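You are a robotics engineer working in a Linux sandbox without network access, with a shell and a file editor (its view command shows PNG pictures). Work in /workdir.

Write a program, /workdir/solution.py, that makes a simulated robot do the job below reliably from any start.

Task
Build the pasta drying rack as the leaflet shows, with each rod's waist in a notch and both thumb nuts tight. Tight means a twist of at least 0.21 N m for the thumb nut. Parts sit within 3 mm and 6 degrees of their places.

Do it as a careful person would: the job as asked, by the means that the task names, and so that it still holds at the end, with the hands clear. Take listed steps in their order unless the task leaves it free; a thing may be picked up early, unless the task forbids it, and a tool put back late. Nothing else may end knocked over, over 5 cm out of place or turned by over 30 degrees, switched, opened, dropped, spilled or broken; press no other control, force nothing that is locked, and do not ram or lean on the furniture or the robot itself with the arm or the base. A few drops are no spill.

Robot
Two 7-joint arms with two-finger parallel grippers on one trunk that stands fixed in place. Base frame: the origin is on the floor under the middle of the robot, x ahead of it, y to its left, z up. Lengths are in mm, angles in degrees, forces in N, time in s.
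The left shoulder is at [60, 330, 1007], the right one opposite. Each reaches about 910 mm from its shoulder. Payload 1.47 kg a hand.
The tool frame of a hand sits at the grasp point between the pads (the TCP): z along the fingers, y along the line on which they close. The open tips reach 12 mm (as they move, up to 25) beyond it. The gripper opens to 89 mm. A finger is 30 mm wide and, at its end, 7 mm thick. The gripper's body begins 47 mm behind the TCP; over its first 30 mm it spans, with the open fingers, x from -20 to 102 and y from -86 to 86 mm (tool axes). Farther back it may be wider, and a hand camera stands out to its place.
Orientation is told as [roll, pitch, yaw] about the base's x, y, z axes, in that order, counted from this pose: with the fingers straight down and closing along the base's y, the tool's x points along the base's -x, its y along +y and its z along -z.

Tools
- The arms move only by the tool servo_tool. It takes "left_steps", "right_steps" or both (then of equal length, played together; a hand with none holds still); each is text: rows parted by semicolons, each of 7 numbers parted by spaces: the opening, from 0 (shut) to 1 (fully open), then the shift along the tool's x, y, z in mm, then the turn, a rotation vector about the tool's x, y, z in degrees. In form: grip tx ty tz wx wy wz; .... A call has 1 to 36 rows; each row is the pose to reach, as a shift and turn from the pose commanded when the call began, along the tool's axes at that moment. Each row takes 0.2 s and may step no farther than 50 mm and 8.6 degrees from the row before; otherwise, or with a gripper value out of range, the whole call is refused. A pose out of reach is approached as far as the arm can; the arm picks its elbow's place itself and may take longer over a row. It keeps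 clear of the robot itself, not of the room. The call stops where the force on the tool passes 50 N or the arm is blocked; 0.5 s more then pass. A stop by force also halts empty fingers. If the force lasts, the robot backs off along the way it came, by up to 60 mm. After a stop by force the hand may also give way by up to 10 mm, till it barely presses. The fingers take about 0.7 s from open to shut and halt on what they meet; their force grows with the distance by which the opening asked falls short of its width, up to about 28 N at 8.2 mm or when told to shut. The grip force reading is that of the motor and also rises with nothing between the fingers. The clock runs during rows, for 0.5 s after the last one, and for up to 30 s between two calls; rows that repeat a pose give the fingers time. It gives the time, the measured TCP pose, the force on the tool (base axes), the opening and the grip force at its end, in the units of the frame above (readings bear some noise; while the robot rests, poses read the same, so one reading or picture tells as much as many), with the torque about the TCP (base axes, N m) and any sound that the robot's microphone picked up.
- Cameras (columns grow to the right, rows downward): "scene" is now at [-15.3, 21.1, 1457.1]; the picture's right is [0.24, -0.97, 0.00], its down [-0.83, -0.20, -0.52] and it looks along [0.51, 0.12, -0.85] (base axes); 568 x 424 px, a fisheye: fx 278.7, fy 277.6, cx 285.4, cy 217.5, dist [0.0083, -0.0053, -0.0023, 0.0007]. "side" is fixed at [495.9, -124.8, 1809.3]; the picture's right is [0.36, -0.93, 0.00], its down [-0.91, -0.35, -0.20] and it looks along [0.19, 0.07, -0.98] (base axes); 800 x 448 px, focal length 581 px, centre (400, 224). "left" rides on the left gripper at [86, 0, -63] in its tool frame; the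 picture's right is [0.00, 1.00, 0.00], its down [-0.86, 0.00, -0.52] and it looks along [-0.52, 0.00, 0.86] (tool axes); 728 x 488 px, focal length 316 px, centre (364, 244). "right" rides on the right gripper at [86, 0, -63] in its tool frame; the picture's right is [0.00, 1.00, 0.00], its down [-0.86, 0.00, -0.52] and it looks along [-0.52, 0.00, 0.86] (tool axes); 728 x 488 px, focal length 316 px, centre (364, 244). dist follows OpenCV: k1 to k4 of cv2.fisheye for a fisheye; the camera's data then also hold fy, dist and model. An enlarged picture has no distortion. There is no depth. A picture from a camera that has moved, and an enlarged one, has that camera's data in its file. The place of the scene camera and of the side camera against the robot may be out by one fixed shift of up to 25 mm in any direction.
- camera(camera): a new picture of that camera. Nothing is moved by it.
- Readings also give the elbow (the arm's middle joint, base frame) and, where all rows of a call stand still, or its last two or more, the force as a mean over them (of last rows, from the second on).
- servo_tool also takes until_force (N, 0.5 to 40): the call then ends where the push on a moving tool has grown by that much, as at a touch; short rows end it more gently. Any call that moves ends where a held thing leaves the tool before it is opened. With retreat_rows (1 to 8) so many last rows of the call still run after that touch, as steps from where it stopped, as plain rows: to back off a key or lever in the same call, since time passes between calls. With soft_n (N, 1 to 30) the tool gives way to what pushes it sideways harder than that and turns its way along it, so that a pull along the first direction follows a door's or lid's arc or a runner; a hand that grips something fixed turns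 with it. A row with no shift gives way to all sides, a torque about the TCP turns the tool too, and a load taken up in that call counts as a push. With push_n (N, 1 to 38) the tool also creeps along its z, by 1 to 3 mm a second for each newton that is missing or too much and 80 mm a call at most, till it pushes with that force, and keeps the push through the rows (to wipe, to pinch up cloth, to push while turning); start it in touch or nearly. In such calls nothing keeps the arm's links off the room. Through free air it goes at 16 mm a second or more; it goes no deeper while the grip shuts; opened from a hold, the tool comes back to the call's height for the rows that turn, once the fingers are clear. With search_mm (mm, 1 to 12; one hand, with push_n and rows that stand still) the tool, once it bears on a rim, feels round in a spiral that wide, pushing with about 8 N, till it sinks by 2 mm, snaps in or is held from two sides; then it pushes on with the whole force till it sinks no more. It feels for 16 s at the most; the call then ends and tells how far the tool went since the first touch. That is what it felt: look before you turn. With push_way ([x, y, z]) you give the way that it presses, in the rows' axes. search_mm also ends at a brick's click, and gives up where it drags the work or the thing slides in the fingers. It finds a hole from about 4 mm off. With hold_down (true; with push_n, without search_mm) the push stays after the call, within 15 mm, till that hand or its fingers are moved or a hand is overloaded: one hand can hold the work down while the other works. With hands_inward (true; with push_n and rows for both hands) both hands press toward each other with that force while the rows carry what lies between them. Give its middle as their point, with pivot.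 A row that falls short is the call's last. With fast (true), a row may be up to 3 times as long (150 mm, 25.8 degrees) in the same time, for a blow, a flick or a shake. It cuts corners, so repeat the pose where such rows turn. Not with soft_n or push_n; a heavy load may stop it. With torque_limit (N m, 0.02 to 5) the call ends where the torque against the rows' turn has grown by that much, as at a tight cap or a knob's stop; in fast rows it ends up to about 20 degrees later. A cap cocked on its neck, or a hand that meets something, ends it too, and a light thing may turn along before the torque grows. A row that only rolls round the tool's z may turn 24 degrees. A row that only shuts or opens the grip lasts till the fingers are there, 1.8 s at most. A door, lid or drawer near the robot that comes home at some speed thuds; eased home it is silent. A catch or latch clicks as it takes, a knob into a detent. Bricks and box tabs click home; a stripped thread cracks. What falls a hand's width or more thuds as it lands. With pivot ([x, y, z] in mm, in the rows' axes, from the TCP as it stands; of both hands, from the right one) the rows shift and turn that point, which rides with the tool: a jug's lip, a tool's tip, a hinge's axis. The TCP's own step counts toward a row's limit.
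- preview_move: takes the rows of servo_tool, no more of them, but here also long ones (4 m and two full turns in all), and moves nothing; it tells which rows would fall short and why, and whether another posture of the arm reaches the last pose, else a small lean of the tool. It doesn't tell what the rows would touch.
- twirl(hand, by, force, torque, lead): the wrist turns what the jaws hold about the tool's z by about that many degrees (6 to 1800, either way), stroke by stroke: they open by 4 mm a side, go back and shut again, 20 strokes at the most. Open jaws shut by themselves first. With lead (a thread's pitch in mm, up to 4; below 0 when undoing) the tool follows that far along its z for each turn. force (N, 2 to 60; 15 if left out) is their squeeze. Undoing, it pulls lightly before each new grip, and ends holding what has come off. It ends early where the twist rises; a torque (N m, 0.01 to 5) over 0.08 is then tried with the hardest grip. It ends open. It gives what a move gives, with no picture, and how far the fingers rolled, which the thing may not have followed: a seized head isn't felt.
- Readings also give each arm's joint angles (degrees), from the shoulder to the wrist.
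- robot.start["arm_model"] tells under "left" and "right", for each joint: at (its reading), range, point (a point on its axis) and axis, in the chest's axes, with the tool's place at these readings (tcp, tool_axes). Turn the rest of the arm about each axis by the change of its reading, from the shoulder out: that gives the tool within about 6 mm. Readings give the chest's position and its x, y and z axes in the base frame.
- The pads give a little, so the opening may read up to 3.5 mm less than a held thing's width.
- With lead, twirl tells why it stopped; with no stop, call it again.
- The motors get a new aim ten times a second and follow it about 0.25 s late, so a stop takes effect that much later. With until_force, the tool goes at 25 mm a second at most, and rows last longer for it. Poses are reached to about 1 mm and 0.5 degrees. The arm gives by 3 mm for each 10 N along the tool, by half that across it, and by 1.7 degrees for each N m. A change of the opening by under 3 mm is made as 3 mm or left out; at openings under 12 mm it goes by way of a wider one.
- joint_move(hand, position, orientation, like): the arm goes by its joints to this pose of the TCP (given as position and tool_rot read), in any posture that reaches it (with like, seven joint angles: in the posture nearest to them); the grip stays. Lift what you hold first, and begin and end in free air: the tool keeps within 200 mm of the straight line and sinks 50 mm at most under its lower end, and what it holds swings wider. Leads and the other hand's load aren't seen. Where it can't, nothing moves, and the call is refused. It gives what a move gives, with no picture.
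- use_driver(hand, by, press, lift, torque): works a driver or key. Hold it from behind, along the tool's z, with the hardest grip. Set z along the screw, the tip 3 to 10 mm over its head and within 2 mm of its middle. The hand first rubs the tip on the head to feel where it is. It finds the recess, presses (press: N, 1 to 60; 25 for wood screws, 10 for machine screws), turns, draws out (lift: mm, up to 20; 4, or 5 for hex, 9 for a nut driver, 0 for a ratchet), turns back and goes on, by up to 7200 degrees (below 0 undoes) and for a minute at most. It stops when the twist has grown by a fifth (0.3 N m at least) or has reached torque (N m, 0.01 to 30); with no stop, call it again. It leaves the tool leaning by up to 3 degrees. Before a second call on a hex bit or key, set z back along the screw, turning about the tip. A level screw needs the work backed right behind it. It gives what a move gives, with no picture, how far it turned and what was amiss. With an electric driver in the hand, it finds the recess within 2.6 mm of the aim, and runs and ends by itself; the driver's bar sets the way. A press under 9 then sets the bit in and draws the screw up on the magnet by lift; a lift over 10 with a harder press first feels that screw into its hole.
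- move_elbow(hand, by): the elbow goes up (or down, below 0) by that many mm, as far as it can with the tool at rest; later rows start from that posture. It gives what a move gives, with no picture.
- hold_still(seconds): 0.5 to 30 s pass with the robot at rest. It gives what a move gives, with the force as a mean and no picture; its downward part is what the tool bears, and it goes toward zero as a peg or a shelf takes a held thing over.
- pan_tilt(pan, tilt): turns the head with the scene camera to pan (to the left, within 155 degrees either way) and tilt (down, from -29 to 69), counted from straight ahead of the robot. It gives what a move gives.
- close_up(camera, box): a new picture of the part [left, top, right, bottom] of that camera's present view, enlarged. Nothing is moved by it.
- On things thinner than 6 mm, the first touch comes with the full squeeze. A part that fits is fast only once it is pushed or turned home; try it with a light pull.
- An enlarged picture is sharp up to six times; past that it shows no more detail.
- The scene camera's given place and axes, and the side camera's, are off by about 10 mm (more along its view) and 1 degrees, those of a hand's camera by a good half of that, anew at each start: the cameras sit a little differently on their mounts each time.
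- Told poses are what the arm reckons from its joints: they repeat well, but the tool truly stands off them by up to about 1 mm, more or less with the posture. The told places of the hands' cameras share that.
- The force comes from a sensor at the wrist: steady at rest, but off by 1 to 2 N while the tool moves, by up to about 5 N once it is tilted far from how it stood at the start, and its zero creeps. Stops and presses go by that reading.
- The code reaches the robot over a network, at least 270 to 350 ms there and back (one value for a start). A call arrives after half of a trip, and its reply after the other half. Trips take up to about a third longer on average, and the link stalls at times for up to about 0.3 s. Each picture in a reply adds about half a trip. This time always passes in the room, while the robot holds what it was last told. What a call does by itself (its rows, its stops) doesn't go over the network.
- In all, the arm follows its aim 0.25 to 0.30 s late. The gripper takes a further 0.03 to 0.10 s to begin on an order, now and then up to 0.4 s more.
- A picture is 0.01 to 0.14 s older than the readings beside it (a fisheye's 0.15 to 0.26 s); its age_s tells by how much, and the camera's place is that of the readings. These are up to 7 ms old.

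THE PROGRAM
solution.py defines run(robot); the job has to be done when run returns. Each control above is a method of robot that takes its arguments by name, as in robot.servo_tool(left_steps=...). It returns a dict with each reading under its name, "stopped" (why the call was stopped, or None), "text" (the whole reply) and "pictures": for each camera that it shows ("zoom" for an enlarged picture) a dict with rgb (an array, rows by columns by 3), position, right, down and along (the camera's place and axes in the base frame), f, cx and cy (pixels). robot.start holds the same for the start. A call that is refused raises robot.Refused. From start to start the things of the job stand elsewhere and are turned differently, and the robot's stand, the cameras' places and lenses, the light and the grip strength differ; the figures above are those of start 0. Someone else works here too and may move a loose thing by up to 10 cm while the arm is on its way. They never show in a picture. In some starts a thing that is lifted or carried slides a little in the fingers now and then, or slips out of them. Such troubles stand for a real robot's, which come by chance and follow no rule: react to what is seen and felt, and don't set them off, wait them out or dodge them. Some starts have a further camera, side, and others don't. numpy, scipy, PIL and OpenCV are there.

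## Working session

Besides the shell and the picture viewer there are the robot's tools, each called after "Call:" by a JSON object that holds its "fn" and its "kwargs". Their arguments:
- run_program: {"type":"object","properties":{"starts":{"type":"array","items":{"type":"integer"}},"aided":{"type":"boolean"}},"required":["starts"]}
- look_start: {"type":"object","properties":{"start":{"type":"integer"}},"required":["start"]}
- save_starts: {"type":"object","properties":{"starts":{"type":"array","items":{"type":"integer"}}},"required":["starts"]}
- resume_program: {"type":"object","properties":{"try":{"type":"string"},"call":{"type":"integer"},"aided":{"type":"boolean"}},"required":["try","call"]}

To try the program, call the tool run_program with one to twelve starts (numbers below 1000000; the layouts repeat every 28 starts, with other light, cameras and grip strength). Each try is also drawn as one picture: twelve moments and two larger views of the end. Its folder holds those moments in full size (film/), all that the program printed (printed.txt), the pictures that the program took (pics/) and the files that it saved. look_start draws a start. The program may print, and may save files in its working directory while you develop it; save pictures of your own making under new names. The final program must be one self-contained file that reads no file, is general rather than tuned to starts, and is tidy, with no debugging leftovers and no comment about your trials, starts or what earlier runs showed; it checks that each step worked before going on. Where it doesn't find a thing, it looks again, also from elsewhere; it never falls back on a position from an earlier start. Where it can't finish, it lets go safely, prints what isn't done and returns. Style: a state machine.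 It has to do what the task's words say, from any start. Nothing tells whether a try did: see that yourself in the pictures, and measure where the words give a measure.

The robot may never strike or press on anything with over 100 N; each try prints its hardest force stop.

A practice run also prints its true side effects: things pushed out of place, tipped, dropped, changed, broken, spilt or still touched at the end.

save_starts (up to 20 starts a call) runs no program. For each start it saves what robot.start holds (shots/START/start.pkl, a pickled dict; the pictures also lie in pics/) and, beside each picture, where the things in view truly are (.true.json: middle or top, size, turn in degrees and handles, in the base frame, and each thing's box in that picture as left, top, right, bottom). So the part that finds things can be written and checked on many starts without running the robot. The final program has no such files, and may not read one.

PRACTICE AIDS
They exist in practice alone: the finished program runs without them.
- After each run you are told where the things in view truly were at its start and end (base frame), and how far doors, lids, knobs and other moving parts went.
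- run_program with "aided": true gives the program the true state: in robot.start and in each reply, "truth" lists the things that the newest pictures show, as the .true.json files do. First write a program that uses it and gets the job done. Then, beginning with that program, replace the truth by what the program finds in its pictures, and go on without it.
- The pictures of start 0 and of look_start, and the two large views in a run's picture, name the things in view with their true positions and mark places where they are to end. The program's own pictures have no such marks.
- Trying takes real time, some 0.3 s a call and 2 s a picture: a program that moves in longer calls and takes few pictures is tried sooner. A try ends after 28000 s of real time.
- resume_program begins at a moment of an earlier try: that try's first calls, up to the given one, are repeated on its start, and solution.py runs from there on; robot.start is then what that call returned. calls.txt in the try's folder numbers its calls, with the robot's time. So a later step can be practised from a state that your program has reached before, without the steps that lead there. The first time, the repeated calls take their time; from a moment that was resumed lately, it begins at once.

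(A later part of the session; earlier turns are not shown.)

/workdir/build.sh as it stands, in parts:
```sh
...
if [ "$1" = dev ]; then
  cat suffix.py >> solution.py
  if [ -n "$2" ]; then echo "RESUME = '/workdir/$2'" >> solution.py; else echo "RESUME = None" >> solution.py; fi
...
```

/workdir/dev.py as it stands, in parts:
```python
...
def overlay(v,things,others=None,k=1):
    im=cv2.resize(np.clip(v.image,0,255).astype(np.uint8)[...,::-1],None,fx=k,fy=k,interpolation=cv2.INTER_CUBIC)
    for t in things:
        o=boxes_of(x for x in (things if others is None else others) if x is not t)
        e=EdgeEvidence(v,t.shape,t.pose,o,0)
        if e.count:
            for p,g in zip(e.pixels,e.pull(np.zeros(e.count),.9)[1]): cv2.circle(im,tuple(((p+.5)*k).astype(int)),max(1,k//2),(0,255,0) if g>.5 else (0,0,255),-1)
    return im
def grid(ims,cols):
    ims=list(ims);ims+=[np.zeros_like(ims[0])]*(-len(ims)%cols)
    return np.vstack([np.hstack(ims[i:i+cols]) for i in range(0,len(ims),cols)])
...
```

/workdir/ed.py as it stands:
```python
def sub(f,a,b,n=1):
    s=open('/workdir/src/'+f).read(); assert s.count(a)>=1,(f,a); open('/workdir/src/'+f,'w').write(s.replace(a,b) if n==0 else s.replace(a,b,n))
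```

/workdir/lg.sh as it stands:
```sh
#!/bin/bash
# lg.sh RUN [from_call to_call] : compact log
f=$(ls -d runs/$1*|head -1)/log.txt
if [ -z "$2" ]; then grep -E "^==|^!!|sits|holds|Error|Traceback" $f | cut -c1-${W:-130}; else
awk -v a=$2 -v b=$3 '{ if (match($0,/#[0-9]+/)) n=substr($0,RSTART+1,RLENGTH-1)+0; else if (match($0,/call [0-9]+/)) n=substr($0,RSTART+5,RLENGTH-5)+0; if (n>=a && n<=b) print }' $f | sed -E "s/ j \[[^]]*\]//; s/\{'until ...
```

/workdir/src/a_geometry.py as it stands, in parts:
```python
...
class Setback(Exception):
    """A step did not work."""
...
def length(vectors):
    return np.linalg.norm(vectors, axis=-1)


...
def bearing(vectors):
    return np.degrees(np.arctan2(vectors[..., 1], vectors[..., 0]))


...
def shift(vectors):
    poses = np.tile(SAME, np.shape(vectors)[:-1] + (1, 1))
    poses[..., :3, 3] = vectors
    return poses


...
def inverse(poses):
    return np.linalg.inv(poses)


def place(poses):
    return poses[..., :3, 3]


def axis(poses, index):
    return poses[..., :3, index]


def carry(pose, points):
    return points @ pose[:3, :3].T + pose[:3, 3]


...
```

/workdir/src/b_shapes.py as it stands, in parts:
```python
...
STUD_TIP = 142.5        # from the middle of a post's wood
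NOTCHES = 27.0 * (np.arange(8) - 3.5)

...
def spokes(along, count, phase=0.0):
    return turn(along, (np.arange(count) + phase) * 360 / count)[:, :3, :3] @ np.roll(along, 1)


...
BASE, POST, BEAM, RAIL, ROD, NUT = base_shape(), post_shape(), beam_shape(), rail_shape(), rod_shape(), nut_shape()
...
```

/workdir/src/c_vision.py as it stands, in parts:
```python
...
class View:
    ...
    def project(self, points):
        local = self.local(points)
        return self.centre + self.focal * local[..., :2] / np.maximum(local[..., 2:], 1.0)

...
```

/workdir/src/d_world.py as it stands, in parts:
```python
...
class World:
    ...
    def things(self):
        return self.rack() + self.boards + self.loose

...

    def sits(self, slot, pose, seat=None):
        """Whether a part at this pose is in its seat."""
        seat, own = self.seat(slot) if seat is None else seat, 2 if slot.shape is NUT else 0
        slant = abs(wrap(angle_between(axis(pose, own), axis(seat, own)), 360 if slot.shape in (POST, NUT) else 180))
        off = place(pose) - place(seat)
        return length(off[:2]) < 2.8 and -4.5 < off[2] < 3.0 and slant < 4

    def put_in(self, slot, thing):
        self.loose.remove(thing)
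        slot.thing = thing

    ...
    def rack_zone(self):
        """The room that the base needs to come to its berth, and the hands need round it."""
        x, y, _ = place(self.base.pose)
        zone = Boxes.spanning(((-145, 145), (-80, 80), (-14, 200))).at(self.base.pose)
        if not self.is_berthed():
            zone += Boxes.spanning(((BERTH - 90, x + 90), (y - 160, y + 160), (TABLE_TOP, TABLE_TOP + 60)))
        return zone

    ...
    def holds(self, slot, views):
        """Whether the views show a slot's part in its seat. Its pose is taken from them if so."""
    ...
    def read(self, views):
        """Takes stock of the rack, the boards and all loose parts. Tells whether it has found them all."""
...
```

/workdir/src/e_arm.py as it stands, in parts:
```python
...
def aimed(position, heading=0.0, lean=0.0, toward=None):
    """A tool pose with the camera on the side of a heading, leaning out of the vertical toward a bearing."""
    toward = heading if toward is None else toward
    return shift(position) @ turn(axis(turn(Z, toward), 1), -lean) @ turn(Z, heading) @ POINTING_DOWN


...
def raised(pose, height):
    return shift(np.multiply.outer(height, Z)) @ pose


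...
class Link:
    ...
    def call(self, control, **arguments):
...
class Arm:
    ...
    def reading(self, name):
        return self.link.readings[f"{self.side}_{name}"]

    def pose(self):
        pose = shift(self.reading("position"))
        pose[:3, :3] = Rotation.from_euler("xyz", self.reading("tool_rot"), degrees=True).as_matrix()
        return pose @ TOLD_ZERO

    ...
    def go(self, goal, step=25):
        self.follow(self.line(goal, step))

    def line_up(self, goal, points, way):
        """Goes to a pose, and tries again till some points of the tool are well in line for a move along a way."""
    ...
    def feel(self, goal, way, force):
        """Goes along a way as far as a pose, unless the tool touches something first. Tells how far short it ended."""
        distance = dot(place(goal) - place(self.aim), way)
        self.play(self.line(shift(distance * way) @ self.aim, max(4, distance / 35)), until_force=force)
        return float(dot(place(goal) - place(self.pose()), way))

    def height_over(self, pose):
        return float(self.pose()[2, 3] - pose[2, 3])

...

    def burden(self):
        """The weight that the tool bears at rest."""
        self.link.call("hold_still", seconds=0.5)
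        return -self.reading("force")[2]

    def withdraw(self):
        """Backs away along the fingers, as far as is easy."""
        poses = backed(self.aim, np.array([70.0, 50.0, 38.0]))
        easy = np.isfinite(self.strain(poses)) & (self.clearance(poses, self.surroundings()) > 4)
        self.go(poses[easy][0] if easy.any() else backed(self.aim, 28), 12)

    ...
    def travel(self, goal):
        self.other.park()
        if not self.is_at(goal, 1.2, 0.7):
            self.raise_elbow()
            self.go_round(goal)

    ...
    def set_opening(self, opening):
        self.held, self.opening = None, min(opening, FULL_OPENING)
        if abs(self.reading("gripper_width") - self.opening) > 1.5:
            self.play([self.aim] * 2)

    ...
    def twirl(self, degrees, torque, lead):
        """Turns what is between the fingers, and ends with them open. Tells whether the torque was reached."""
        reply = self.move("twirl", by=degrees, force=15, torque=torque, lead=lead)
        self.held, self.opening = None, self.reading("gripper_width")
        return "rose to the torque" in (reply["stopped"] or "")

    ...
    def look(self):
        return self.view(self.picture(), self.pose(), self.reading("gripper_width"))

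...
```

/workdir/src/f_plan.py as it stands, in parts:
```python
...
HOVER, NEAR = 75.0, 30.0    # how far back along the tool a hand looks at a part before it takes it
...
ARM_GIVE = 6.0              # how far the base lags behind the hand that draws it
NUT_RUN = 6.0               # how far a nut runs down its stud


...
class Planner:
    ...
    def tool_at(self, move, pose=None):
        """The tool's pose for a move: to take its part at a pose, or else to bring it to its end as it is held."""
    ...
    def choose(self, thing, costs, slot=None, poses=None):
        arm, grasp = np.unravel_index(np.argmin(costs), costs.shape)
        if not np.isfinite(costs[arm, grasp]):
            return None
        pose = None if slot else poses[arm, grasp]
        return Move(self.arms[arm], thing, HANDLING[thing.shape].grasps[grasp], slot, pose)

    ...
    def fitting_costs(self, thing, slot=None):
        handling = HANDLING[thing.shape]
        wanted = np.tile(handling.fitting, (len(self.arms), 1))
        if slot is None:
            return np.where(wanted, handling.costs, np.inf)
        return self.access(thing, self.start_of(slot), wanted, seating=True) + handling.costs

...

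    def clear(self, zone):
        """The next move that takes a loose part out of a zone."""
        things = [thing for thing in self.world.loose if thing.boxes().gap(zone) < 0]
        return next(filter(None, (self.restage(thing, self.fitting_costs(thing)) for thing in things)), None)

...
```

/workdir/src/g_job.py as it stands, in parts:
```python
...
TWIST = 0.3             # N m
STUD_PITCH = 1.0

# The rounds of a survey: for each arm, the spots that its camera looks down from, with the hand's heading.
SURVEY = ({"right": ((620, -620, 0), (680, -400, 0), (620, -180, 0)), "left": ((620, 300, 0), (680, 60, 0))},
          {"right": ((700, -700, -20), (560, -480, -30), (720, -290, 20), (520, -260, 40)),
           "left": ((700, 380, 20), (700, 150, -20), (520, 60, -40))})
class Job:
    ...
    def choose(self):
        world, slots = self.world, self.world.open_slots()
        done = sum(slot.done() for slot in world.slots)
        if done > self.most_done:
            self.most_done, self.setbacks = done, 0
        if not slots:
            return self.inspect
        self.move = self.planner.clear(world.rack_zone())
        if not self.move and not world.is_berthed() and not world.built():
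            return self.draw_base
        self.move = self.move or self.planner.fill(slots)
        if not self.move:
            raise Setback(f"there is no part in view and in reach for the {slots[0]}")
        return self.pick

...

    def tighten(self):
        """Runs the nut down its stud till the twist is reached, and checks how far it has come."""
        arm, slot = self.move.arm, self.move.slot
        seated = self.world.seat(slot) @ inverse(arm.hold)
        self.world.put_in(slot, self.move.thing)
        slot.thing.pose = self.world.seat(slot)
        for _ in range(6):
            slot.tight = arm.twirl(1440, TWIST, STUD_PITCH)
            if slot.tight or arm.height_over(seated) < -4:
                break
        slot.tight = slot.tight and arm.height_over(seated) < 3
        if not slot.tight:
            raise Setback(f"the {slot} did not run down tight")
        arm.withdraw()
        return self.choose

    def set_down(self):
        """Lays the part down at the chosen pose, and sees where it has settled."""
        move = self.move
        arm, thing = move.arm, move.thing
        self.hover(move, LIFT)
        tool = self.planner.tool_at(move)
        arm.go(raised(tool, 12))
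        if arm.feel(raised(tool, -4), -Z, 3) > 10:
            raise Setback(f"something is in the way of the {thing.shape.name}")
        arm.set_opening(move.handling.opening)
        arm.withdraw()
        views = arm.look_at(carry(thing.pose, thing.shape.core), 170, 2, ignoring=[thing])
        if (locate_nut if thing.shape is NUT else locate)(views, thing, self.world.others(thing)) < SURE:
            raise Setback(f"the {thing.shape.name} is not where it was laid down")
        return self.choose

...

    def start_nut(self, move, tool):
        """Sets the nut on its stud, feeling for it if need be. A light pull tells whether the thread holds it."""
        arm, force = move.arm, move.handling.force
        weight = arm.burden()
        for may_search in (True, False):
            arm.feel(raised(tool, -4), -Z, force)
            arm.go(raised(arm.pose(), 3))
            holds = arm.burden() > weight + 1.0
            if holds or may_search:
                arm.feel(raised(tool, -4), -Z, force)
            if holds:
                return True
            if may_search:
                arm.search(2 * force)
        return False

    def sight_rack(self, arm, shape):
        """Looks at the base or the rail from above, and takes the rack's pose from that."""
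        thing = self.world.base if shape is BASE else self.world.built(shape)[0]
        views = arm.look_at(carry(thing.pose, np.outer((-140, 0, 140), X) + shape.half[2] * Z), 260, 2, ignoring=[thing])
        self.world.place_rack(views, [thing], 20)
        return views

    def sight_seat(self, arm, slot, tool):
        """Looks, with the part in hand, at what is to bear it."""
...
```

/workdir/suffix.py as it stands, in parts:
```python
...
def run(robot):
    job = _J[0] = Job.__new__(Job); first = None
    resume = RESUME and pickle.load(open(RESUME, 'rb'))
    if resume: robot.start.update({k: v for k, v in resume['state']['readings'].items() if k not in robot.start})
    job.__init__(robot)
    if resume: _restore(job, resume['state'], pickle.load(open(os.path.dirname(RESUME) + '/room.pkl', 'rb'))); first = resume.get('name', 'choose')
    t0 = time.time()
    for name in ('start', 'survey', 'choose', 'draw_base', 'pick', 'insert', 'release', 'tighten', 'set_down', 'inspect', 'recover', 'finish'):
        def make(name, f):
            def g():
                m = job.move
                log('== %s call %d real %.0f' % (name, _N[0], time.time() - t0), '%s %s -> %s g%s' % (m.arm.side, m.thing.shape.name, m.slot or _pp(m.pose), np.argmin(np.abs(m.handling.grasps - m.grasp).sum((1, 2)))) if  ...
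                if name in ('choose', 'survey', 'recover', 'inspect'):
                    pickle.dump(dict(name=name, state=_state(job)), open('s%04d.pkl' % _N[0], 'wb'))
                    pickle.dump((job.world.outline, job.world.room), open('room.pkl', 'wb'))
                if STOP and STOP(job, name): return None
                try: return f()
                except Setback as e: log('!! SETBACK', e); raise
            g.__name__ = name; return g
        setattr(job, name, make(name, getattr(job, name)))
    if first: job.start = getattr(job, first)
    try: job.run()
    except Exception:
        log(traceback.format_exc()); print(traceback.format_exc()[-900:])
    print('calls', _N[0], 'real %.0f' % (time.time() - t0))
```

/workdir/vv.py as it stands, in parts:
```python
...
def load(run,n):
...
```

```bash
cd /workdir && W=170 ./lg.sh 017 494 620 | grep -v picture
```

```text
 #494 servo r n7 uf4 [663.7,-638.6,781.6] [0.2,0.0,180.0] F [-0.3,0.0,-0.1] w 39.1 t725 
 #495 servo r n2 [663.5,-638.9,781.9] [-0.2,0.0,180.0] F [-0.6,-0.5,0.8] w 28.1 t727 
 #496 servo r n5 [663.7,-638.8,811.0] [-0.2,0.0,180.0] F [-0.1,0.2,-0.5] w 28.1 t728 
== insert call 496 real 19 
 #498 servo r n13 [536.7,-311.6,1042.7] [-0.1,0.0,179.5] F [-0.4,0.0,-0.6] w 28.1 t732 
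 #502 servo r n3 [534.1,-365.0,1031.4] [-0.1,-0.1,179.5] F [-0.3,0.1,-0.4] w 28.1 t736 
 rack [('base',[0.0,-0.2,-0.7]),('post',[0.2,-0.0,-1.0]),('post',[0.0,0.0,-1.0]),('beam',[0.0,0.0,-1.0])] like [0.86] base [ 611. -198.6 754.7] 89.52 tips [array([612. ,-
 #506 servo r n5 [610.9,-317.7,1031.4] [0.0,0.1,179.1] F [-0.5,0.0,-0.6] w 28.1 t740 
 hold change [0. 0. 0.] [0. 0. 0.] like 0.72 0.68 0.68
 #509 servo r n2 [610.6,-317.2,1027.2] [0.0,0.1,179.1] F [-0.2,0.4,-0.9] w 28.1 t744 
 #510 servo r n2 [610.5,-317.6,1026.8] [0.0,0.1,179.6] F [-0.2,0.1,-0.7] w 28.1 t745 
 #511 servo r n2 [612.1,-315.4,1027.4] [0.0,0.1,179.5] F [-0.2,0.2,-0.4] w 28.1 t746 
 burden 0.5
 #513 servo r n4 uf3 [612.3,-315.6,1020.6] [0.0,0.0,179.5] F [-0.4,0.1,0.4] w 28.1 t749 stopped in row 4 (right hand): the force on the tool changed by as much as was ask
 #514 servo r n2 [611.9,-315.4,1023.9] [0.0,0.1,179.5] F [-0.3,0.0,-0.7] w 28.1 t751 
 burden 0.7
 #516 servo r n3 uf3 [612.4,-315.5,1020.8] [0.0,0.1,179.5] F [-0.5,0.2,0.2] w 28.1 t753 stopped in row 3 (right hand): the force on the tool changed by as much as was ask
 #517 servo r n5 {'push_n': 6} [612.0,-315.1,1020.7] [0.0,0.4,178.5] F [-0.4,-0.1,4.8] w 28.1 t771 ["right joints allow a turn about the tool's z of: [180.0,-180.0]",'the
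 #518 servo r n2 uf3 [612.3,-315.0,1020.7] [0.0,0.3,178.9] F [-0.3,-0.1,-0.1] w 28.1 t772 stopped in row 2 (right hand): the force on the tool changed by as much as was a
 #519 servo r n2 [611.9,-313.8,1023.3] [0.0,0.3,179.4] F [-0.4,0.2,-0.6] w 28.1 t773 
 burden 0.7
 #521 servo r n3 [611.8,-315.0,1033.4] [0.0,0.3,179.4] F [-0.3,0.1,-0.7] w 28.1 t776 
 #523 servo r n5 [534.5,-312.2,1040.8] [0.0,0.3,179.4] F [-0.5,0.0,-0.7] w 28.1 t778 
 #527 servo r n3 [532.9,-365.2,1029.9] [0.0,0.3,179.4] F [-0.5,0.3,-0.6] w 28.1 t782 
 rack [('base',[-0.6,0.2,0.2]),('post',[-0.1,0.4,0.0]),('post',[-0.2,0.2,0.3]),('beam',[-0.6,0.4,0.0])] like [0.84] base [ 610.4 -198.4 754.9] 89.29 tips [array([611.9,-8
 #531 servo r n5 [610.3,-317.2,1030.7] [0.0,-0.1,179.5] F [-0.2,0.1,-0.7] w 28.1 t786 
 hold change [1.3 0. 0.9] [-0. 0.4 0. ] like 0.79 0.67 0.67
 #534 servo r n2 [607.7,-316.9,1026.5] [0.1,0.4,179.5] F [-0.2,-0.1,-0.6] w 28.1 t790 
 #535 servo r n2 [607.8,-317.1,1026.4] [0.1,0.3,179.5] F [-0.2,-0.2,-0.6] w 28.1 t791 
 #536 servo r n2 [609.1,-317.3,1026.2] [0.1,0.3,179.5] F [-0.2,0.2,-0.5] w 28.1 t792 
 #537 servo r n2 [609.1,-317.3,1026.3] [0.1,0.3,179.5] F [-0.3,0.0,-0.5] w 28.1 t793 
 #538 servo r n2 [608.0,-317.0,1026.0] [0.1,0.4,179.5] F [-0.1,-0.1,-0.3] w 28.1 t795 
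 burden 0.4
 #540 servo r n3 uf3 [608.4,-317.3,1018.6] [0.0,0.5,179.5] F [-0.3,0.0,0.2] w 28.1 t798 stopped in row 3 (right hand): the force on the tool changed by as much as was ask
 #541 servo r n2 [608.2,-317.1,1020.4] [0.0,0.4,179.5] F [-0.4,0.3,-2.9] w 28.1 t799 
 burden 3.0
 #543 servo r n2 uf3 [608.6,-317.4,1018.6] [0.0,0.6,179.5] F [0.0,0.0,-0.7] w 28.1 t802 stopped in row 2 (right hand): the force on the tool changed by as much as was ask
== tighten call 543 real 135 
 #544 twirl r n1 [608.3,-314.1,1016.2] [-1.1,-0.4,19.7] F [-0.3,-0.1,0.0] w 42.2 t864 ['fingers rolled: 1060.0','strokes: 7']
 #545 twirl r n1 [606.6,-312.8,1014.0] [-1.9,0.0,19.5] F [-0.6,-0.2,-0.2] w 42.2 t924 ['fingers rolled: 900.0','strokes: 6']
 #546 twirl r n1 [603.7,-316.4,1015.0] [1.1,1.2,175.3] F [-0.3,0.1,-0.1] w 42.6 t959 the twist at the wrist rose to the torque asked for ['fingers rolled: 235.0','strokes
 #547 servo r n7 [602.8,-315.2,1085.1] [1.1,1.2,175.3] F [-0.4,-0.3,-0.1] w 42.6 t961 
== choose call 547 real 398 
== pick call 547 real 398 right nut -> left nut g0
 #549 servo r n13 [567.5,-628.8,855.0] [0.3,0.1,179.7] F [-0.3,0.1,0.0] w 42.6 t965 
 #550 servo r n2 [567.5,-628.4,855.0] [0.3,0.1,179.7] F [-0.3,0.0,0.0] w 39.1 t966 
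 #551 servo r n2 [567.5,-628.4,855.0] [0.3,0.1,179.7] F [-0.3,0.0,0.1] w 39.1 t968 
 relocate nut [-0.3 0.2 0.3] [ 568.1 -628.4 760.9] x[ 1. -0. -0.] z[0. 0. 1.] like 0.91
 #554 servo r n3 [567.7,-628.1,809.9] [-0.2,-0.2,179.7] F [-0.3,-0.3,-0.1] w 39.1 t971 
 relocate nut [ 0.3 -0. 0.9] [ 568.4 -628.4 761.8] x[ 1. -0. -0.001] z[0.001 0.001 1. ] like 0.89
 #557 servo r n2 [567.5,-628.3,807.1] [-0.2,-0.2,-179.8] F [-0.5,-0.1,0.1] w 39.1 t974 
 #558 servo r n2 [568.9,-628.6,807.2] [-0.2,-0.2,-179.8] F [-0.3,-0.2,0.1] w 39.1 t975 
 #559 servo r n2 [568.8,-628.7,807.3] [-0.2,-0.2,-179.8] F [-0.4,-0.1,0.0] w 39.1 t976 
 #560 servo r n7 uf4 [567.9,-628.5,781.0] [-0.2,-0.2,-179.8] F [-0.3,-0.1,-0.2] w 39.1 t979 
 #561 servo r n2 [567.7,-628.3,780.9] [0.3,-0.3,-179.8] F [-0.5,0.0,0.1] w 27.4 t980 
 #562 servo r n4 [568.0,-628.7,811.3] [0.3,-0.3,-179.8] F [-0.3,0.0,-0.7] w 27.4 t982 
== insert call 562 real 418 
 #564 servo r n21 [538.7,-76.5,1041.8] [0.0,-0.1,179.2] F [-0.5,-0.1,-0.5] w 27.4 t988 
 #568 servo r n3 [536.9,-129.3,1031.2] [0.0,-0.1,179.3] F [-0.2,-0.3,-0.5] w 27.4 t992 
 rack [('base',[0.1,0.4,1.1]),('post',[0.3,0.0,1.0]),('post',[0.0,0.5,1.1]),('beam',[0.1,0.4,1.2])] like [0.88] base [ 610.5 -198. 756. ] 89.21 tips [array([612.1,-81.3,9
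 #572 servo r n5 [612.2,-81.4,1031.0] [0.0,-0.2,179.3] F [-0.3,-0.1,-0.8] w 27.4 t996 
 hold change [0. 0. 0.] [0. 0. 0.] like 0.56 0.71 0.71
 #575 servo r n2 [612.2,-81.0,1026.9] [0.0,-0.2,179.3] F [-0.4,0.2,-0.5] w 27.4 t1001 
 #576 servo r n2 [611.1,-81.0,1028.1] [0.0,-0.2,179.2] F [-0.1,0.1,-0.7] w 27.4 t1002 
 burden 0.7
 #578 servo r n4 uf3 [612.1,-81.0,1017.7] [0.0,-0.1,179.2] F [-0.6,-0.1,0.3] w 27.0 t1005 stopped in row 4 (right hand): the force on the tool changed by as much as was a
 #579 servo r n2 [611.7,-80.6,1021.0] [0.0,-0.1,179.3] F [-0.3,-0.3,-0.8] w 27.0 t1006 
 burden 0.6
 #581 servo r n2 uf3 [612.0,-80.8,1017.9] [0.0,-0.2,179.2] F [-0.4,-0.4,0.4] w 25.8 t1009 stopped in row 2 (right hand): the force on the tool changed by as much as was a
 #582 servo r n5 {'push_n': 6} [611.4,-81.1,1017.9] [-0.2,0.0,178.5] F [0.0,-0.7,5.5] w 25.8 t1027 ["right joints allow a turn about the tool's z of: [150.0,-220.0]",'the
 #583 servo r n1 uf3 [611.9,-80.9,1018.0] [-0.3,0.3,179.0] F [-0.8,-0.8,7.9] w 25.8 t1028 
 #584 servo r n2 [611.6,-80.8,1018.0] [-0.2,0.2,179.0] F [-0.5,-0.5,4.1] w 25.8 t1029 
 burden -4.1
 #586 servo r n3 [611.3,-80.9,1029.8] [-0.2,0.0,179.0] F [-0.2,-0.2,-0.4] w 25.8 t1032 
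 #588 servo r n3 [537.9,-76.0,1043.2] [0.1,-0.2,179.1] F [-0.5,0.0,-0.7] w 25.8 t1034 
 #592 servo r n3 [536.0,-129.1,1031.7] [0.1,-0.2,179.1] F [-0.4,0.0,-0.5] w 25.8 t1037 
 rack [('base',[-0.3,-0.1,-0.1]),('post',[-0.2,0.1,-0.3]),('post',[0.1,0.0,-0.3]),('beam',[-0.3,-0.1,-0.2])] like [0.89] base [ 610.3 -198.1 755.9] 89.33 tips [array([611
 #596 servo r n5 [611.4,-81.1,1031.1] [-0.1,-0.4,179.6] F [-0.5,-0.2,-0.8] w 25.8 t1042 
 hold change [0. 0. 0.] [0. 0. 0.] like 0.34 0.74 0.74
 #599 servo r n2 [611.3,-81.5,1027.9] [-0.1,-0.3,179.6] F [-0.5,-0.1,-0.5] w 25.8 t1045 
 burden 0.5
 #601 servo r n4 uf3 [611.4,-81.4,1017.9] [-0.1,-0.4,179.6] F [-0.1,-0.2,0.4] w 25.8 t1048 stopped in row 4 (right hand): the force on the tool changed by as much as was 
 #602 servo r n2 [611.2,-81.1,1021.5] [-0.2,-0.3,179.6] F [0.4,0.0,-0.7] w 25.8 t1049 
 burden 0.5
 #604 servo r n2 uf3 [611.4,-81.0,1017.8] [-0.1,-0.3,179.6] F [-0.1,-0.2,0.4] w 25.8 t1052 stopped in row 2 (right hand): the force on the tool changed by as much as was 
 #605 servo r n5 {'push_n': 6} [612.4,-80.0,1017.9] [-0.1,0.1,179.2] F [-0.9,-0.6,5.4] w 25.8 t1069 ["right joints allow a turn about the tool's z of: [150.0,-220.0]",'th
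 #606 servo r n1 uf3 [612.4,-79.9,1017.9] [-0.1,0.2,179.1] F [-0.9,-1.8,8.1] w 25.8 t1070 
 #607 servo r n2 [612.9,-79.7,1017.9] [0.0,0.0,179.1] F [-0.6,-1.2,3.9] w 25.8 t1072 
 burden -4.1
 #609 servo r n3 [611.9,-79.1,1029.4] [0.0,-0.2,179.7] F [-0.3,0.0,-0.9] w 25.8 t1074 
 #611 servo r n3 [538.0,-76.5,1042.7] [-0.1,-0.2,179.7] F [-0.3,0.0,-0.6] w 25.8 t1076 
 #615 servo r n3 [535.8,-129.9,1031.8] [0.0,-0.2,179.7] F [-0.1,-0.2,-0.5] w 25.8 t1080 
 rack [('base',[-0.3,-0.5,0.0]),('post',[0.3,0.9,-0.1]),('post',[-0.2,-0.5,-0.0]),('beam',[-0.3,-0.5,-0.0])] like [0.88] base [ 610. -198.6 755.9] 89.37 tips [array([611.
 #619 servo r n5 [611.1,-80.9,1031.1] [0.2,-0.2,179.2] F [-0.4,-0.2,-0.6] w 25.8 t1084 
```

```bash
cd /workdir && grep -E "#(517|582|605) " runs/017_start2/log.txt | cut -c150-700; grep -E "#(544|546) " runs/017_start2/log.txt | cut -c1-600; cat > t24.py <<'EOF'
from vv import *
ims=[]
for n in map(int,sys.argv[2:]):
    v,W,a,d=load(sys.argv[1],n)
    t=a.held or min((t for t in W.things() if t.shape is NUT),key=lambda t:length(place(t.pose)-place(a.pose())))
    tr=min((t for t in d['truth'] if 'nut' in t['name']),key=lambda t:length(t['centre']-place(a.pose())))
    print(n,'true',carry(inverse(a.pose()),np.array(tr['centre'])+(0,0,2)).round(1),tr['tilt'],tr['yaw'],'believed',place(inverse(a.pose())@t.pose).round(1),a.reading('gripper_width'))
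    v.image*=1.4
    c=v.project(place(t.pose)).astype(int);ims.append(overlay(v,[t],[],3)[(c[1]-64)*3:(c[1]+64)*3,(c[0]-64)*3:(c[0]+64)*3])
cv2.imwrite('v/o.png',grid(ims,4))
EOF
python3 t24.py 017 500 508 533 566 574 590 598 621
```

```text
oints allow a turn about the tool's z of: [180.0, -180.0]", 'the right tool went since the first touch: [-0.3, 0.5, 0.0]']
llow a turn about the tool's z of: [150.0, -220.0]", 'the right tool went since the first touch: [-0.6, -0.4, 0.0]']
allow a turn about the tool's z of: [150.0, -220.0]", 'the right tool went since the first touch: [0.6, 0.9, 0.0]']
  #544 twirl r n1  [608.3, -314.1, 1016.2] [-1.1, -0.4, 19.7] F [-0.3, -0.1, 0.0] w 42.2 j [ 18  14 -18  92   4  74 160] t864   ['fingers rolled: 1060.0', 'strokes: 7']
  #546 twirl r n1  [603.7, -316.4, 1015.0] [1.1, 1.2, 175.3] F [-0.3, 0.1, -0.1] w 42.6 j [ 2 12  0 94 -1 72  7] t959 the twist at the wrist rose to the torque asked for  ['fingers rolled: 235.0', 'strokes: 4', 'stopped: the twist at the wrist rose to the torque asked for']
500 true [ 1.3  0.4 19.7] 0 -4.0 believed [-0.3  0.  19.6] 28.1
508 true [ 1.   0.3 19.3] 0 -4.0 believed [-0.4  0.  19.5] 28.1
533 true [ 0.8  0.8 19.8] 1 -4.0 believed [-0.3 -0.  19.7] 28.1
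566 true [ 1.5  0.6 18.7] 0 58.0 believed [ 0.9  0.1 19. ] 27.4
574 true [ 2.1  1.2 19.4] 0 59.0 believed [ 1.  -0.4 19.5] 27.4
590 true [ 0.9 -0.  18.7] 0 68.0 believed [ 0.5  0.  18.6] 25.8
598 true [ 0.9  0.7 18.4] 0 68.0 believed [ 0.9 -0.2 19.4] 25.8
621 true [ 1.   0.9 19. ] 0 68.0 believed [ 0.8 -0.1 19. ] 25.8
```

View /workdir/v/o.png

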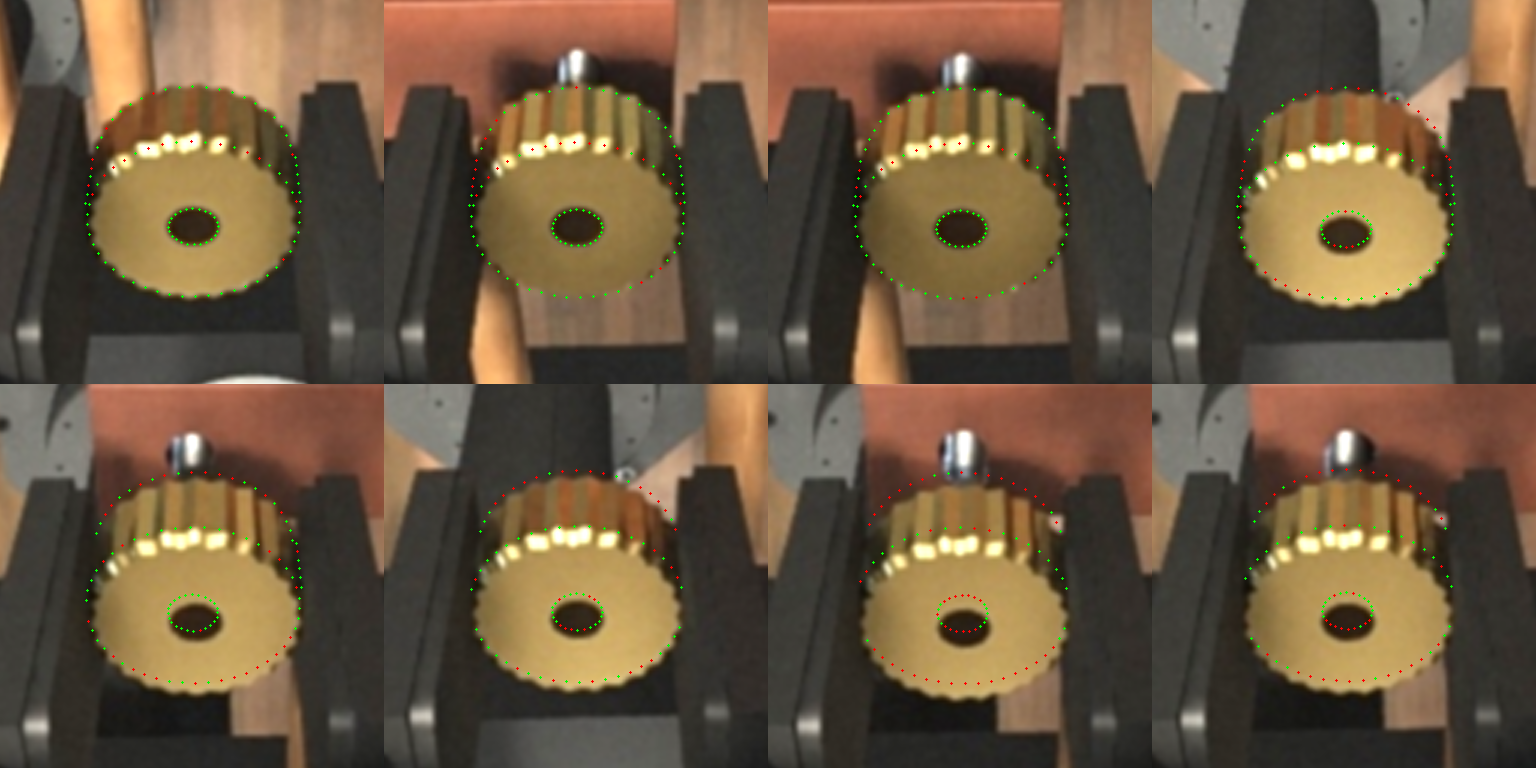

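```bash
cd /workdir && python3 - <<'EOF'
from ed import sub
import re
s=open('src/g_job.py').read()
a=s.index('    def start_nut(self');b=s.index('    def sight_rack(self')
s=s[:a]+'''    def start_nut(self, move, tool):
        """Sets the nut on its stud. It is on once it sinks deeper than it does with the stud beside its hole."""
        arm, heights = move.arm, []
        for aside in NUT_TOUCHES:
            spot = tool @ shift(aside)
            arm.line_up(raised(spot, max(heights, default=4) + 4), carry(arm.hold, move.handling.joints), Z)
            if arm.feel(raised(spot, -5), -Z, move.handling.force) < 1:
                break
            heights.append(arm.height_over(tool))
            if heights[-1] < heights[0] - 1.2:
                self.world.put_in(move.slot, move.thing)
                return True
        return False

'''+s[b:]
a=s.index('    def tighten(self');b=s.index('    def set_down(self')
s=s[:a]+'''    def regrip(self):
        """Brings the open fingers round a nut that is on its stud but not yet tight."""
        move = self.move
        arm = move.arm
        self.sight_seat(arm, move.slot, self.planner.tool_at(move, self.world.seat(move.slot)))
        tool = self.planner.tool_at(move, raised(self.world.seat(move.slot), 2))
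        arm.travel(raised(tool, NEAR))
        arm.set_opening(move.handling.opening)
        if arm.feel(tool, -Z, 4) > 2.5:
            raise Setback(f"the fingers met something on their way to the {move.slot}")
        return self.tighten

    def tighten(self):
        """Runs the nut down its stud till the twist is reached, and sees that it has come down on the rail."""
        arm, slot = self.move.arm, self.move.slot
        seat = slot.thing.pose = self.world.seat(slot)
        centred = place(raised(seat, 2) @ self.move.grasp)
        for _ in range(6):
            reached = arm.twirl(1440, TWIST, STUD_PITCH)
            arm.go(aimed(centred, bearing(axis(arm.pose(), 0))))
            if reached:
                break
        arm.withdraw()
        slot.tight = reached and self.world.holds(slot, [arm.look()]) and slot.thing.pose[2, 3] < seat[2, 3] + 3
        if not slot.tight:
            raise Setback(f"the {slot} did not run down tight")
        return self.choose

'''+s[b:]
open('src/g_job.py','w').write(s)
sub('g_job.py','''STUD_PITCH = 1.0
''','''STUD_PITCH = 1.0

# Where a nut feels for its stud, in the tool frame: beside it, right on it, and then round about.
NUT_TOUCHES = np.vstack([4.5 * Y, 0 * X, 1.6 * spokes(Z, 6), 3 * X, -3 * X])
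''')
sub('g_job.py','''            return self.inspect
        self.move = self.planner.clear(world.rack_zone())
''','''            return self.inspect
        if slots[0].thing:
            self.move = self.planner.regrip(slots[0])
            return self.regrip
        self.move = self.planner.clear(world.rack_zone())
''')
sub('f_plan.py','''    def clear(self, zone):''','''    def regrip(self, slot):
        """The move that takes hold again of a nut that is already on its stud."""
        move = self.choose(slot.thing, self.fitting_costs(slot.thing, slot), slot)
        if not move:
            raise Setback(f"no hand reaches the {slot}")
        return move

    def clear(self, zone):''')
sub('d_world.py','''    def sits(self, slot, pose, seat=None):
        """Whether a part at this pose is in its seat."""
        seat, own = self.seat(slot) if seat is None else seat, 2 if slot.shape is NUT else 0
''','''    def sits(self, slot, pose):
        """Whether a part at this pose is in its seat, or a nut anywhere on its stud."""
        seat, own = self.seat(slot), 2 if slot.shape is NUT else 0
''')
sub('d_world.py','''-4.5 < off[2] < 3.0 and slant < 4''','''-4.5 < off[2] < 3.0 + NUT_RUN * (slot.shape is NUT) and slant < 4''')
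sub('f_plan.py','''NUT_RUN = 6.0               # how far a nut runs down its stud
''','')
sub('b_shapes.py','''NOTCHES = ''','''NUT_RUN = 6.0           # how far a nut runs down its stud
NOTCHES = ''')
sub('e_arm.py','''    def burden(self):
        """The weight that the tool bears at rest."""
        self.link.call("hold_still", seconds=0.5)
        return -self.reading("force")[2]

''','')
s=open('suffix.py').read()
s=s.replace("'release', 'tighten',","'release', 'regrip', 'tighten',")
open('suffix.py','w').write(s)
EOF
ls runs/017_start2/s0*.pkl; ./build.sh dev runs/017_start2/s0547.pkl "lambda job,name: job.setbacks>=2"; head -3 runs/017_start2/calls.txt | cut -c1-150; tail -1 runs/017_start2/calls.txt | cut -c1-100
```

```text
runs/017_start2/s0481.pkl
runs/017_start2/s0547.pkl
runs/017_start2/s0640.pkl
runs/017_start2/s0656.pkl
runs/017_start2/s0746.pkl
2070 solution.py
1 3.6 s joint_move
2 7.4 s joint_move
3 7.8 s preview_move
746 1300.2 s camera
```

Call:
{"fn": "resume_program", "kwargs": {"try": "017_start2", "call": 547, "aided": true}}

```text
start 2: the program ran to its end; ended at 1186 s after 53 calls; force stops 0; side effects: none; picture: runs/018_start2/film.png
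truly, at the start (base frame, mm): pasta rack base middle [733.0, -201.0, 754.0], turned -91.0 degrees; square post middle [711.0, -532.0, 771.0], turned -92.0 degrees; square post middle [709.0, -582.0, 771.0], turned -92.0 degrees; notched beam middle [713.0, -420.0, 770.0], turned -2.0 degrees; clamp rail middle [711.0, -478.0, 766.0], turned -2.0 degrees; drying rod middle [698.0, 200.0, 768.0], turned -91.0 degrees; drying rod middle [697.0, 169.0, 768.0], turned -91.0 degrees; drying rod middle [696.0, 138.0, 768.0], turned -91.0 degrees; drying rod middle [695.0, 107.0, 768.0], turned -91.0 degrees; drying rod middle [695.0, 76.0, 768.0], turned -91.0 degrees; drying rod middle [694.0, 45.0, 768.0], turned -91.0 degrees; drying rod middle [693.0, 14.0, 768.0], turned -91.0 degrees; drying rod middle [693.0, -17.0, 768.0], turned -91.0 degrees; thumb nut middle [663.0, -640.0, 760.0], turned -3.0 degrees; thumb nut middle [569.0, -629.0, 760.0], turned 59.0 degrees; rack rod board middle [695.0, 91.0, 754.0], turned -91.0 degrees
truly, at the end (base frame, mm): pasta rack base middle [611.0, -200.0, 754.0], turned -91.0 degrees; square post middle [612.0, -82.0, 868.0], turned -3.0 degrees; square post middle [610.0, -318.0, 868.0], turned -1.0 degrees; notched beam middle [611.0, -200.0, 961.0], turned 89.0 degrees; clamp rail middle [611.0, -200.0, 977.0], turned 89.0 degrees; drying rod middle [611.0, -105.0, 966.0], turned -90.0 degrees; drying rod middle [611.0, -132.0, 966.0], turned -90.0 degrees; drying rod middle [611.0, -159.0, 966.0], turned -90.0 degrees; drying rod middle [610.0, -186.0, 966.0], turned -90.0 degrees; drying rod middle [610.0, -213.0, 966.0], turned -90.0 degrees; drying rod middle [610.0, -240.0, 966.0], turned -89.0 degrees; drying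 rod middle [610.0, -267.0, 966.0], turned -90.0 degrees; drying rod middle [609.0, -294.0, 966.0], turned -90.0 degrees; thumb nut middle [610.0, -318.0, 991.0], turned -25.0 degrees; thumb nut middle [612.0, -82.0, 991.0], turned 38.0 degrees; rack frame board middle [709.0, -524.0, 750.0], turned -92.0 degrees
The rack is built and both thumb nuts are tight.
calls 600 real 422
```

```bash
cd /workdir && W=150 ./lg.sh 018 562 620 | grep -v picture; ls runs/018_start2 | grep -v pkl
```

```text
 #563 servo r n21 [536.9,-75.5,1040.9] [-0.1,0.0,179.3] F [-0.3,-0.3,-0.6] w 27.4 t987 
 #567 servo r n3 [534.9,-129.0,1031.0] [0.0,0.0,179.3] F [-0.3,0.1,-0.6] w 27.4 t990 
 rack [('base',[-0.0,0.5,0.5]),('post',[0.1,-0.0,0.4]),('post',[-0.1,0.5,0.6]),('beam',[-0.1,0.4,0.7])] like [0.88] base [ 610.4 -197.9 755.4] 89.23 t
 #571 servo r n5 [611.7,-81.1,1030.7] [0.1,-0.3,179.3] F [-0.1,-0.2,-0.5] w 27.4 t994 
 hold change [-0. 0. 0.] [0. 0. 0.] like 0.64 0.72 0.72
 #574 servo r n2 [611.7,-81.8,1027.5] [0.0,-0.2,179.3] F [-0.1,0.0,-0.7] w 27.4 t998 
 #575 servo r n2 [611.6,-80.7,1027.3] [0.0,-0.3,179.3] F [-0.3,0.0,-0.8] w 27.4 t999 
 #576 servo r n2 [611.7,-81.9,1026.9] [0.0,-0.3,179.3] F [-0.3,-0.2,-0.7] w 27.4 t1000 
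 #577 servo r n2 [611.3,-85.8,1026.8] [0.0,-0.3,179.3] F [-0.6,0.0,-0.8] w 27.4 t1001 
 #578 servo r n4 uf3 [611.8,-85.6,1020.3] [0.0,-0.3,179.3] F [-0.5,-0.1,0.3] w 27.4 t1003 stopped in row 4 (right hand): the force on the tool changed
 #579 servo r n2 [611.3,-81.6,1023.6] [0.0,-0.3,179.3] F [-0.2,-0.4,-0.5] w 27.4 t1004 
 #580 servo r n2 [611.3,-81.6,1023.8] [0.0,-0.3,179.3] F [-0.3,-0.2,-0.5] w 27.4 t1006 
 #581 servo r n3 uf3 [611.7,-81.4,1018.0] [0.0,-0.2,179.3] F [-0.4,-0.2,0.1] w 27.0 t1007 stopped in row 3 (right hand): the force on the tool changed
== tighten call 581 real 58 
 #582 twirl r n1 [611.6,-81.0,1015.3] [-0.3,0.3,48.8] F [-0.4,0.0,0.0] w 41.0 t1069 ['fingers rolled: 1030.0','strokes: 7']
 #583 servo r n2 [612.0,-81.9,1014.3] [0.0,-0.1,48.8] F [-0.2,0.0,0.1] w 41.0 t1070 
 #584 twirl r n1 [611.5,-80.9,1012.9] [-0.7,0.2,48.9] F [-0.3,-0.2,0.0] w 39.1 t1130 ['fingers rolled: 900.0','strokes: 6']
 #585 servo r n2 [612.1,-81.0,1014.6] [0.0,0.1,48.9] F [-0.2,0.1,-0.1] w 39.1 t1131 
 #586 twirl r n1 [610.5,-81.6,1014.5] [-0.2,-0.1,-164.6] F [-0.3,-0.1,-0.1] w 39.1 t1165 the twist at the wrist rose to the torque asked for ['fingers
 #587 servo r n2 [611.9,-81.8,1014.9] [-0.2,-0.1,-164.6] F [-0.4,-0.2,-0.1] w 39.1 t1166 
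 #588 servo r n7 [612.0,-81.9,1084.7] [-0.2,-0.1,-164.6] F [-0.5,-0.3,0.1] w 39.1 t1169 
 sits left nut True [0.6 0. 0.4] 0.1
 holds left nut True like 0.82
== choose call 590 real 406 
== inspect call 590 real 406 
 #592 servo r n6 [504.0,-216.9,1146.7] [0.1,15.0,-166.6] F [-0.3,-0.3,0.0] w 39.1 t1174 
 #596 servo r n5 [640.4,-186.3,1215.9] [0.1,15.1,-166.6] F [-0.2,-0.4,0.2] w 39.1 t1179 
 rack [('base',[0.3,-0.9,-0.1]),('post',[0.5,-0.4,0.0]),('post',[0.2,-0.4,0.0]),('beam',[0.3,-0.4,0.0])] like [0.84] base [ 610.7 -198.8 755.3] 89.19 
 sits rod 1 True [-0.6 -0.1 -0.5] 179.2
 holds rod 1 True like 0.93
 sits rod 2 True [-0.3 -0. -0.9] 179.0
 holds rod 2 True like 0.92
 sits rod 3 True [-0.1 0.2 -0.9] 178.7
 holds rod 3 True like 0.90
 sits rod 4 True [-0. 0.3 -0.7] 179.2
 holds rod 4 True like 0.90
 sits rod 5 True [-0.4 0.6 -0.3] 179.4
 holds rod 5 True like 0.92
 sits rod 6 True [-0.4 0.7 -0.4] 179.4
 holds rod 6 True like 0.92
 sits rod 7 True [-0.2 0.4 -0. ] 179.8
 holds rod 7 True like 0.91
 sits rod 8 True [-0.2 0.6 -0.4] 179.5
 holds rod 8 True like 0.91
 sits rail True [ 0. 0.7 -1.4] 0.2
 holds rail True like 0.91
 sits right nut True [ 0.2 -0.4 -0.9] 0.8
 holds right nut True like 0.88
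 sits left nut True [-0.5 0.6 -0.6] 3.4
 holds left nut True like 0.90
== finish call 598 real 417 
 #600 servo r n13 [420.0,-539.9,1060.4] [0.1,14.9,160.0] F [-0.2,-0.3,-0.1] w 39.1 t1186 
calls.txt
film
film.png
log.txt
pics
printed.txt
solution.py
```

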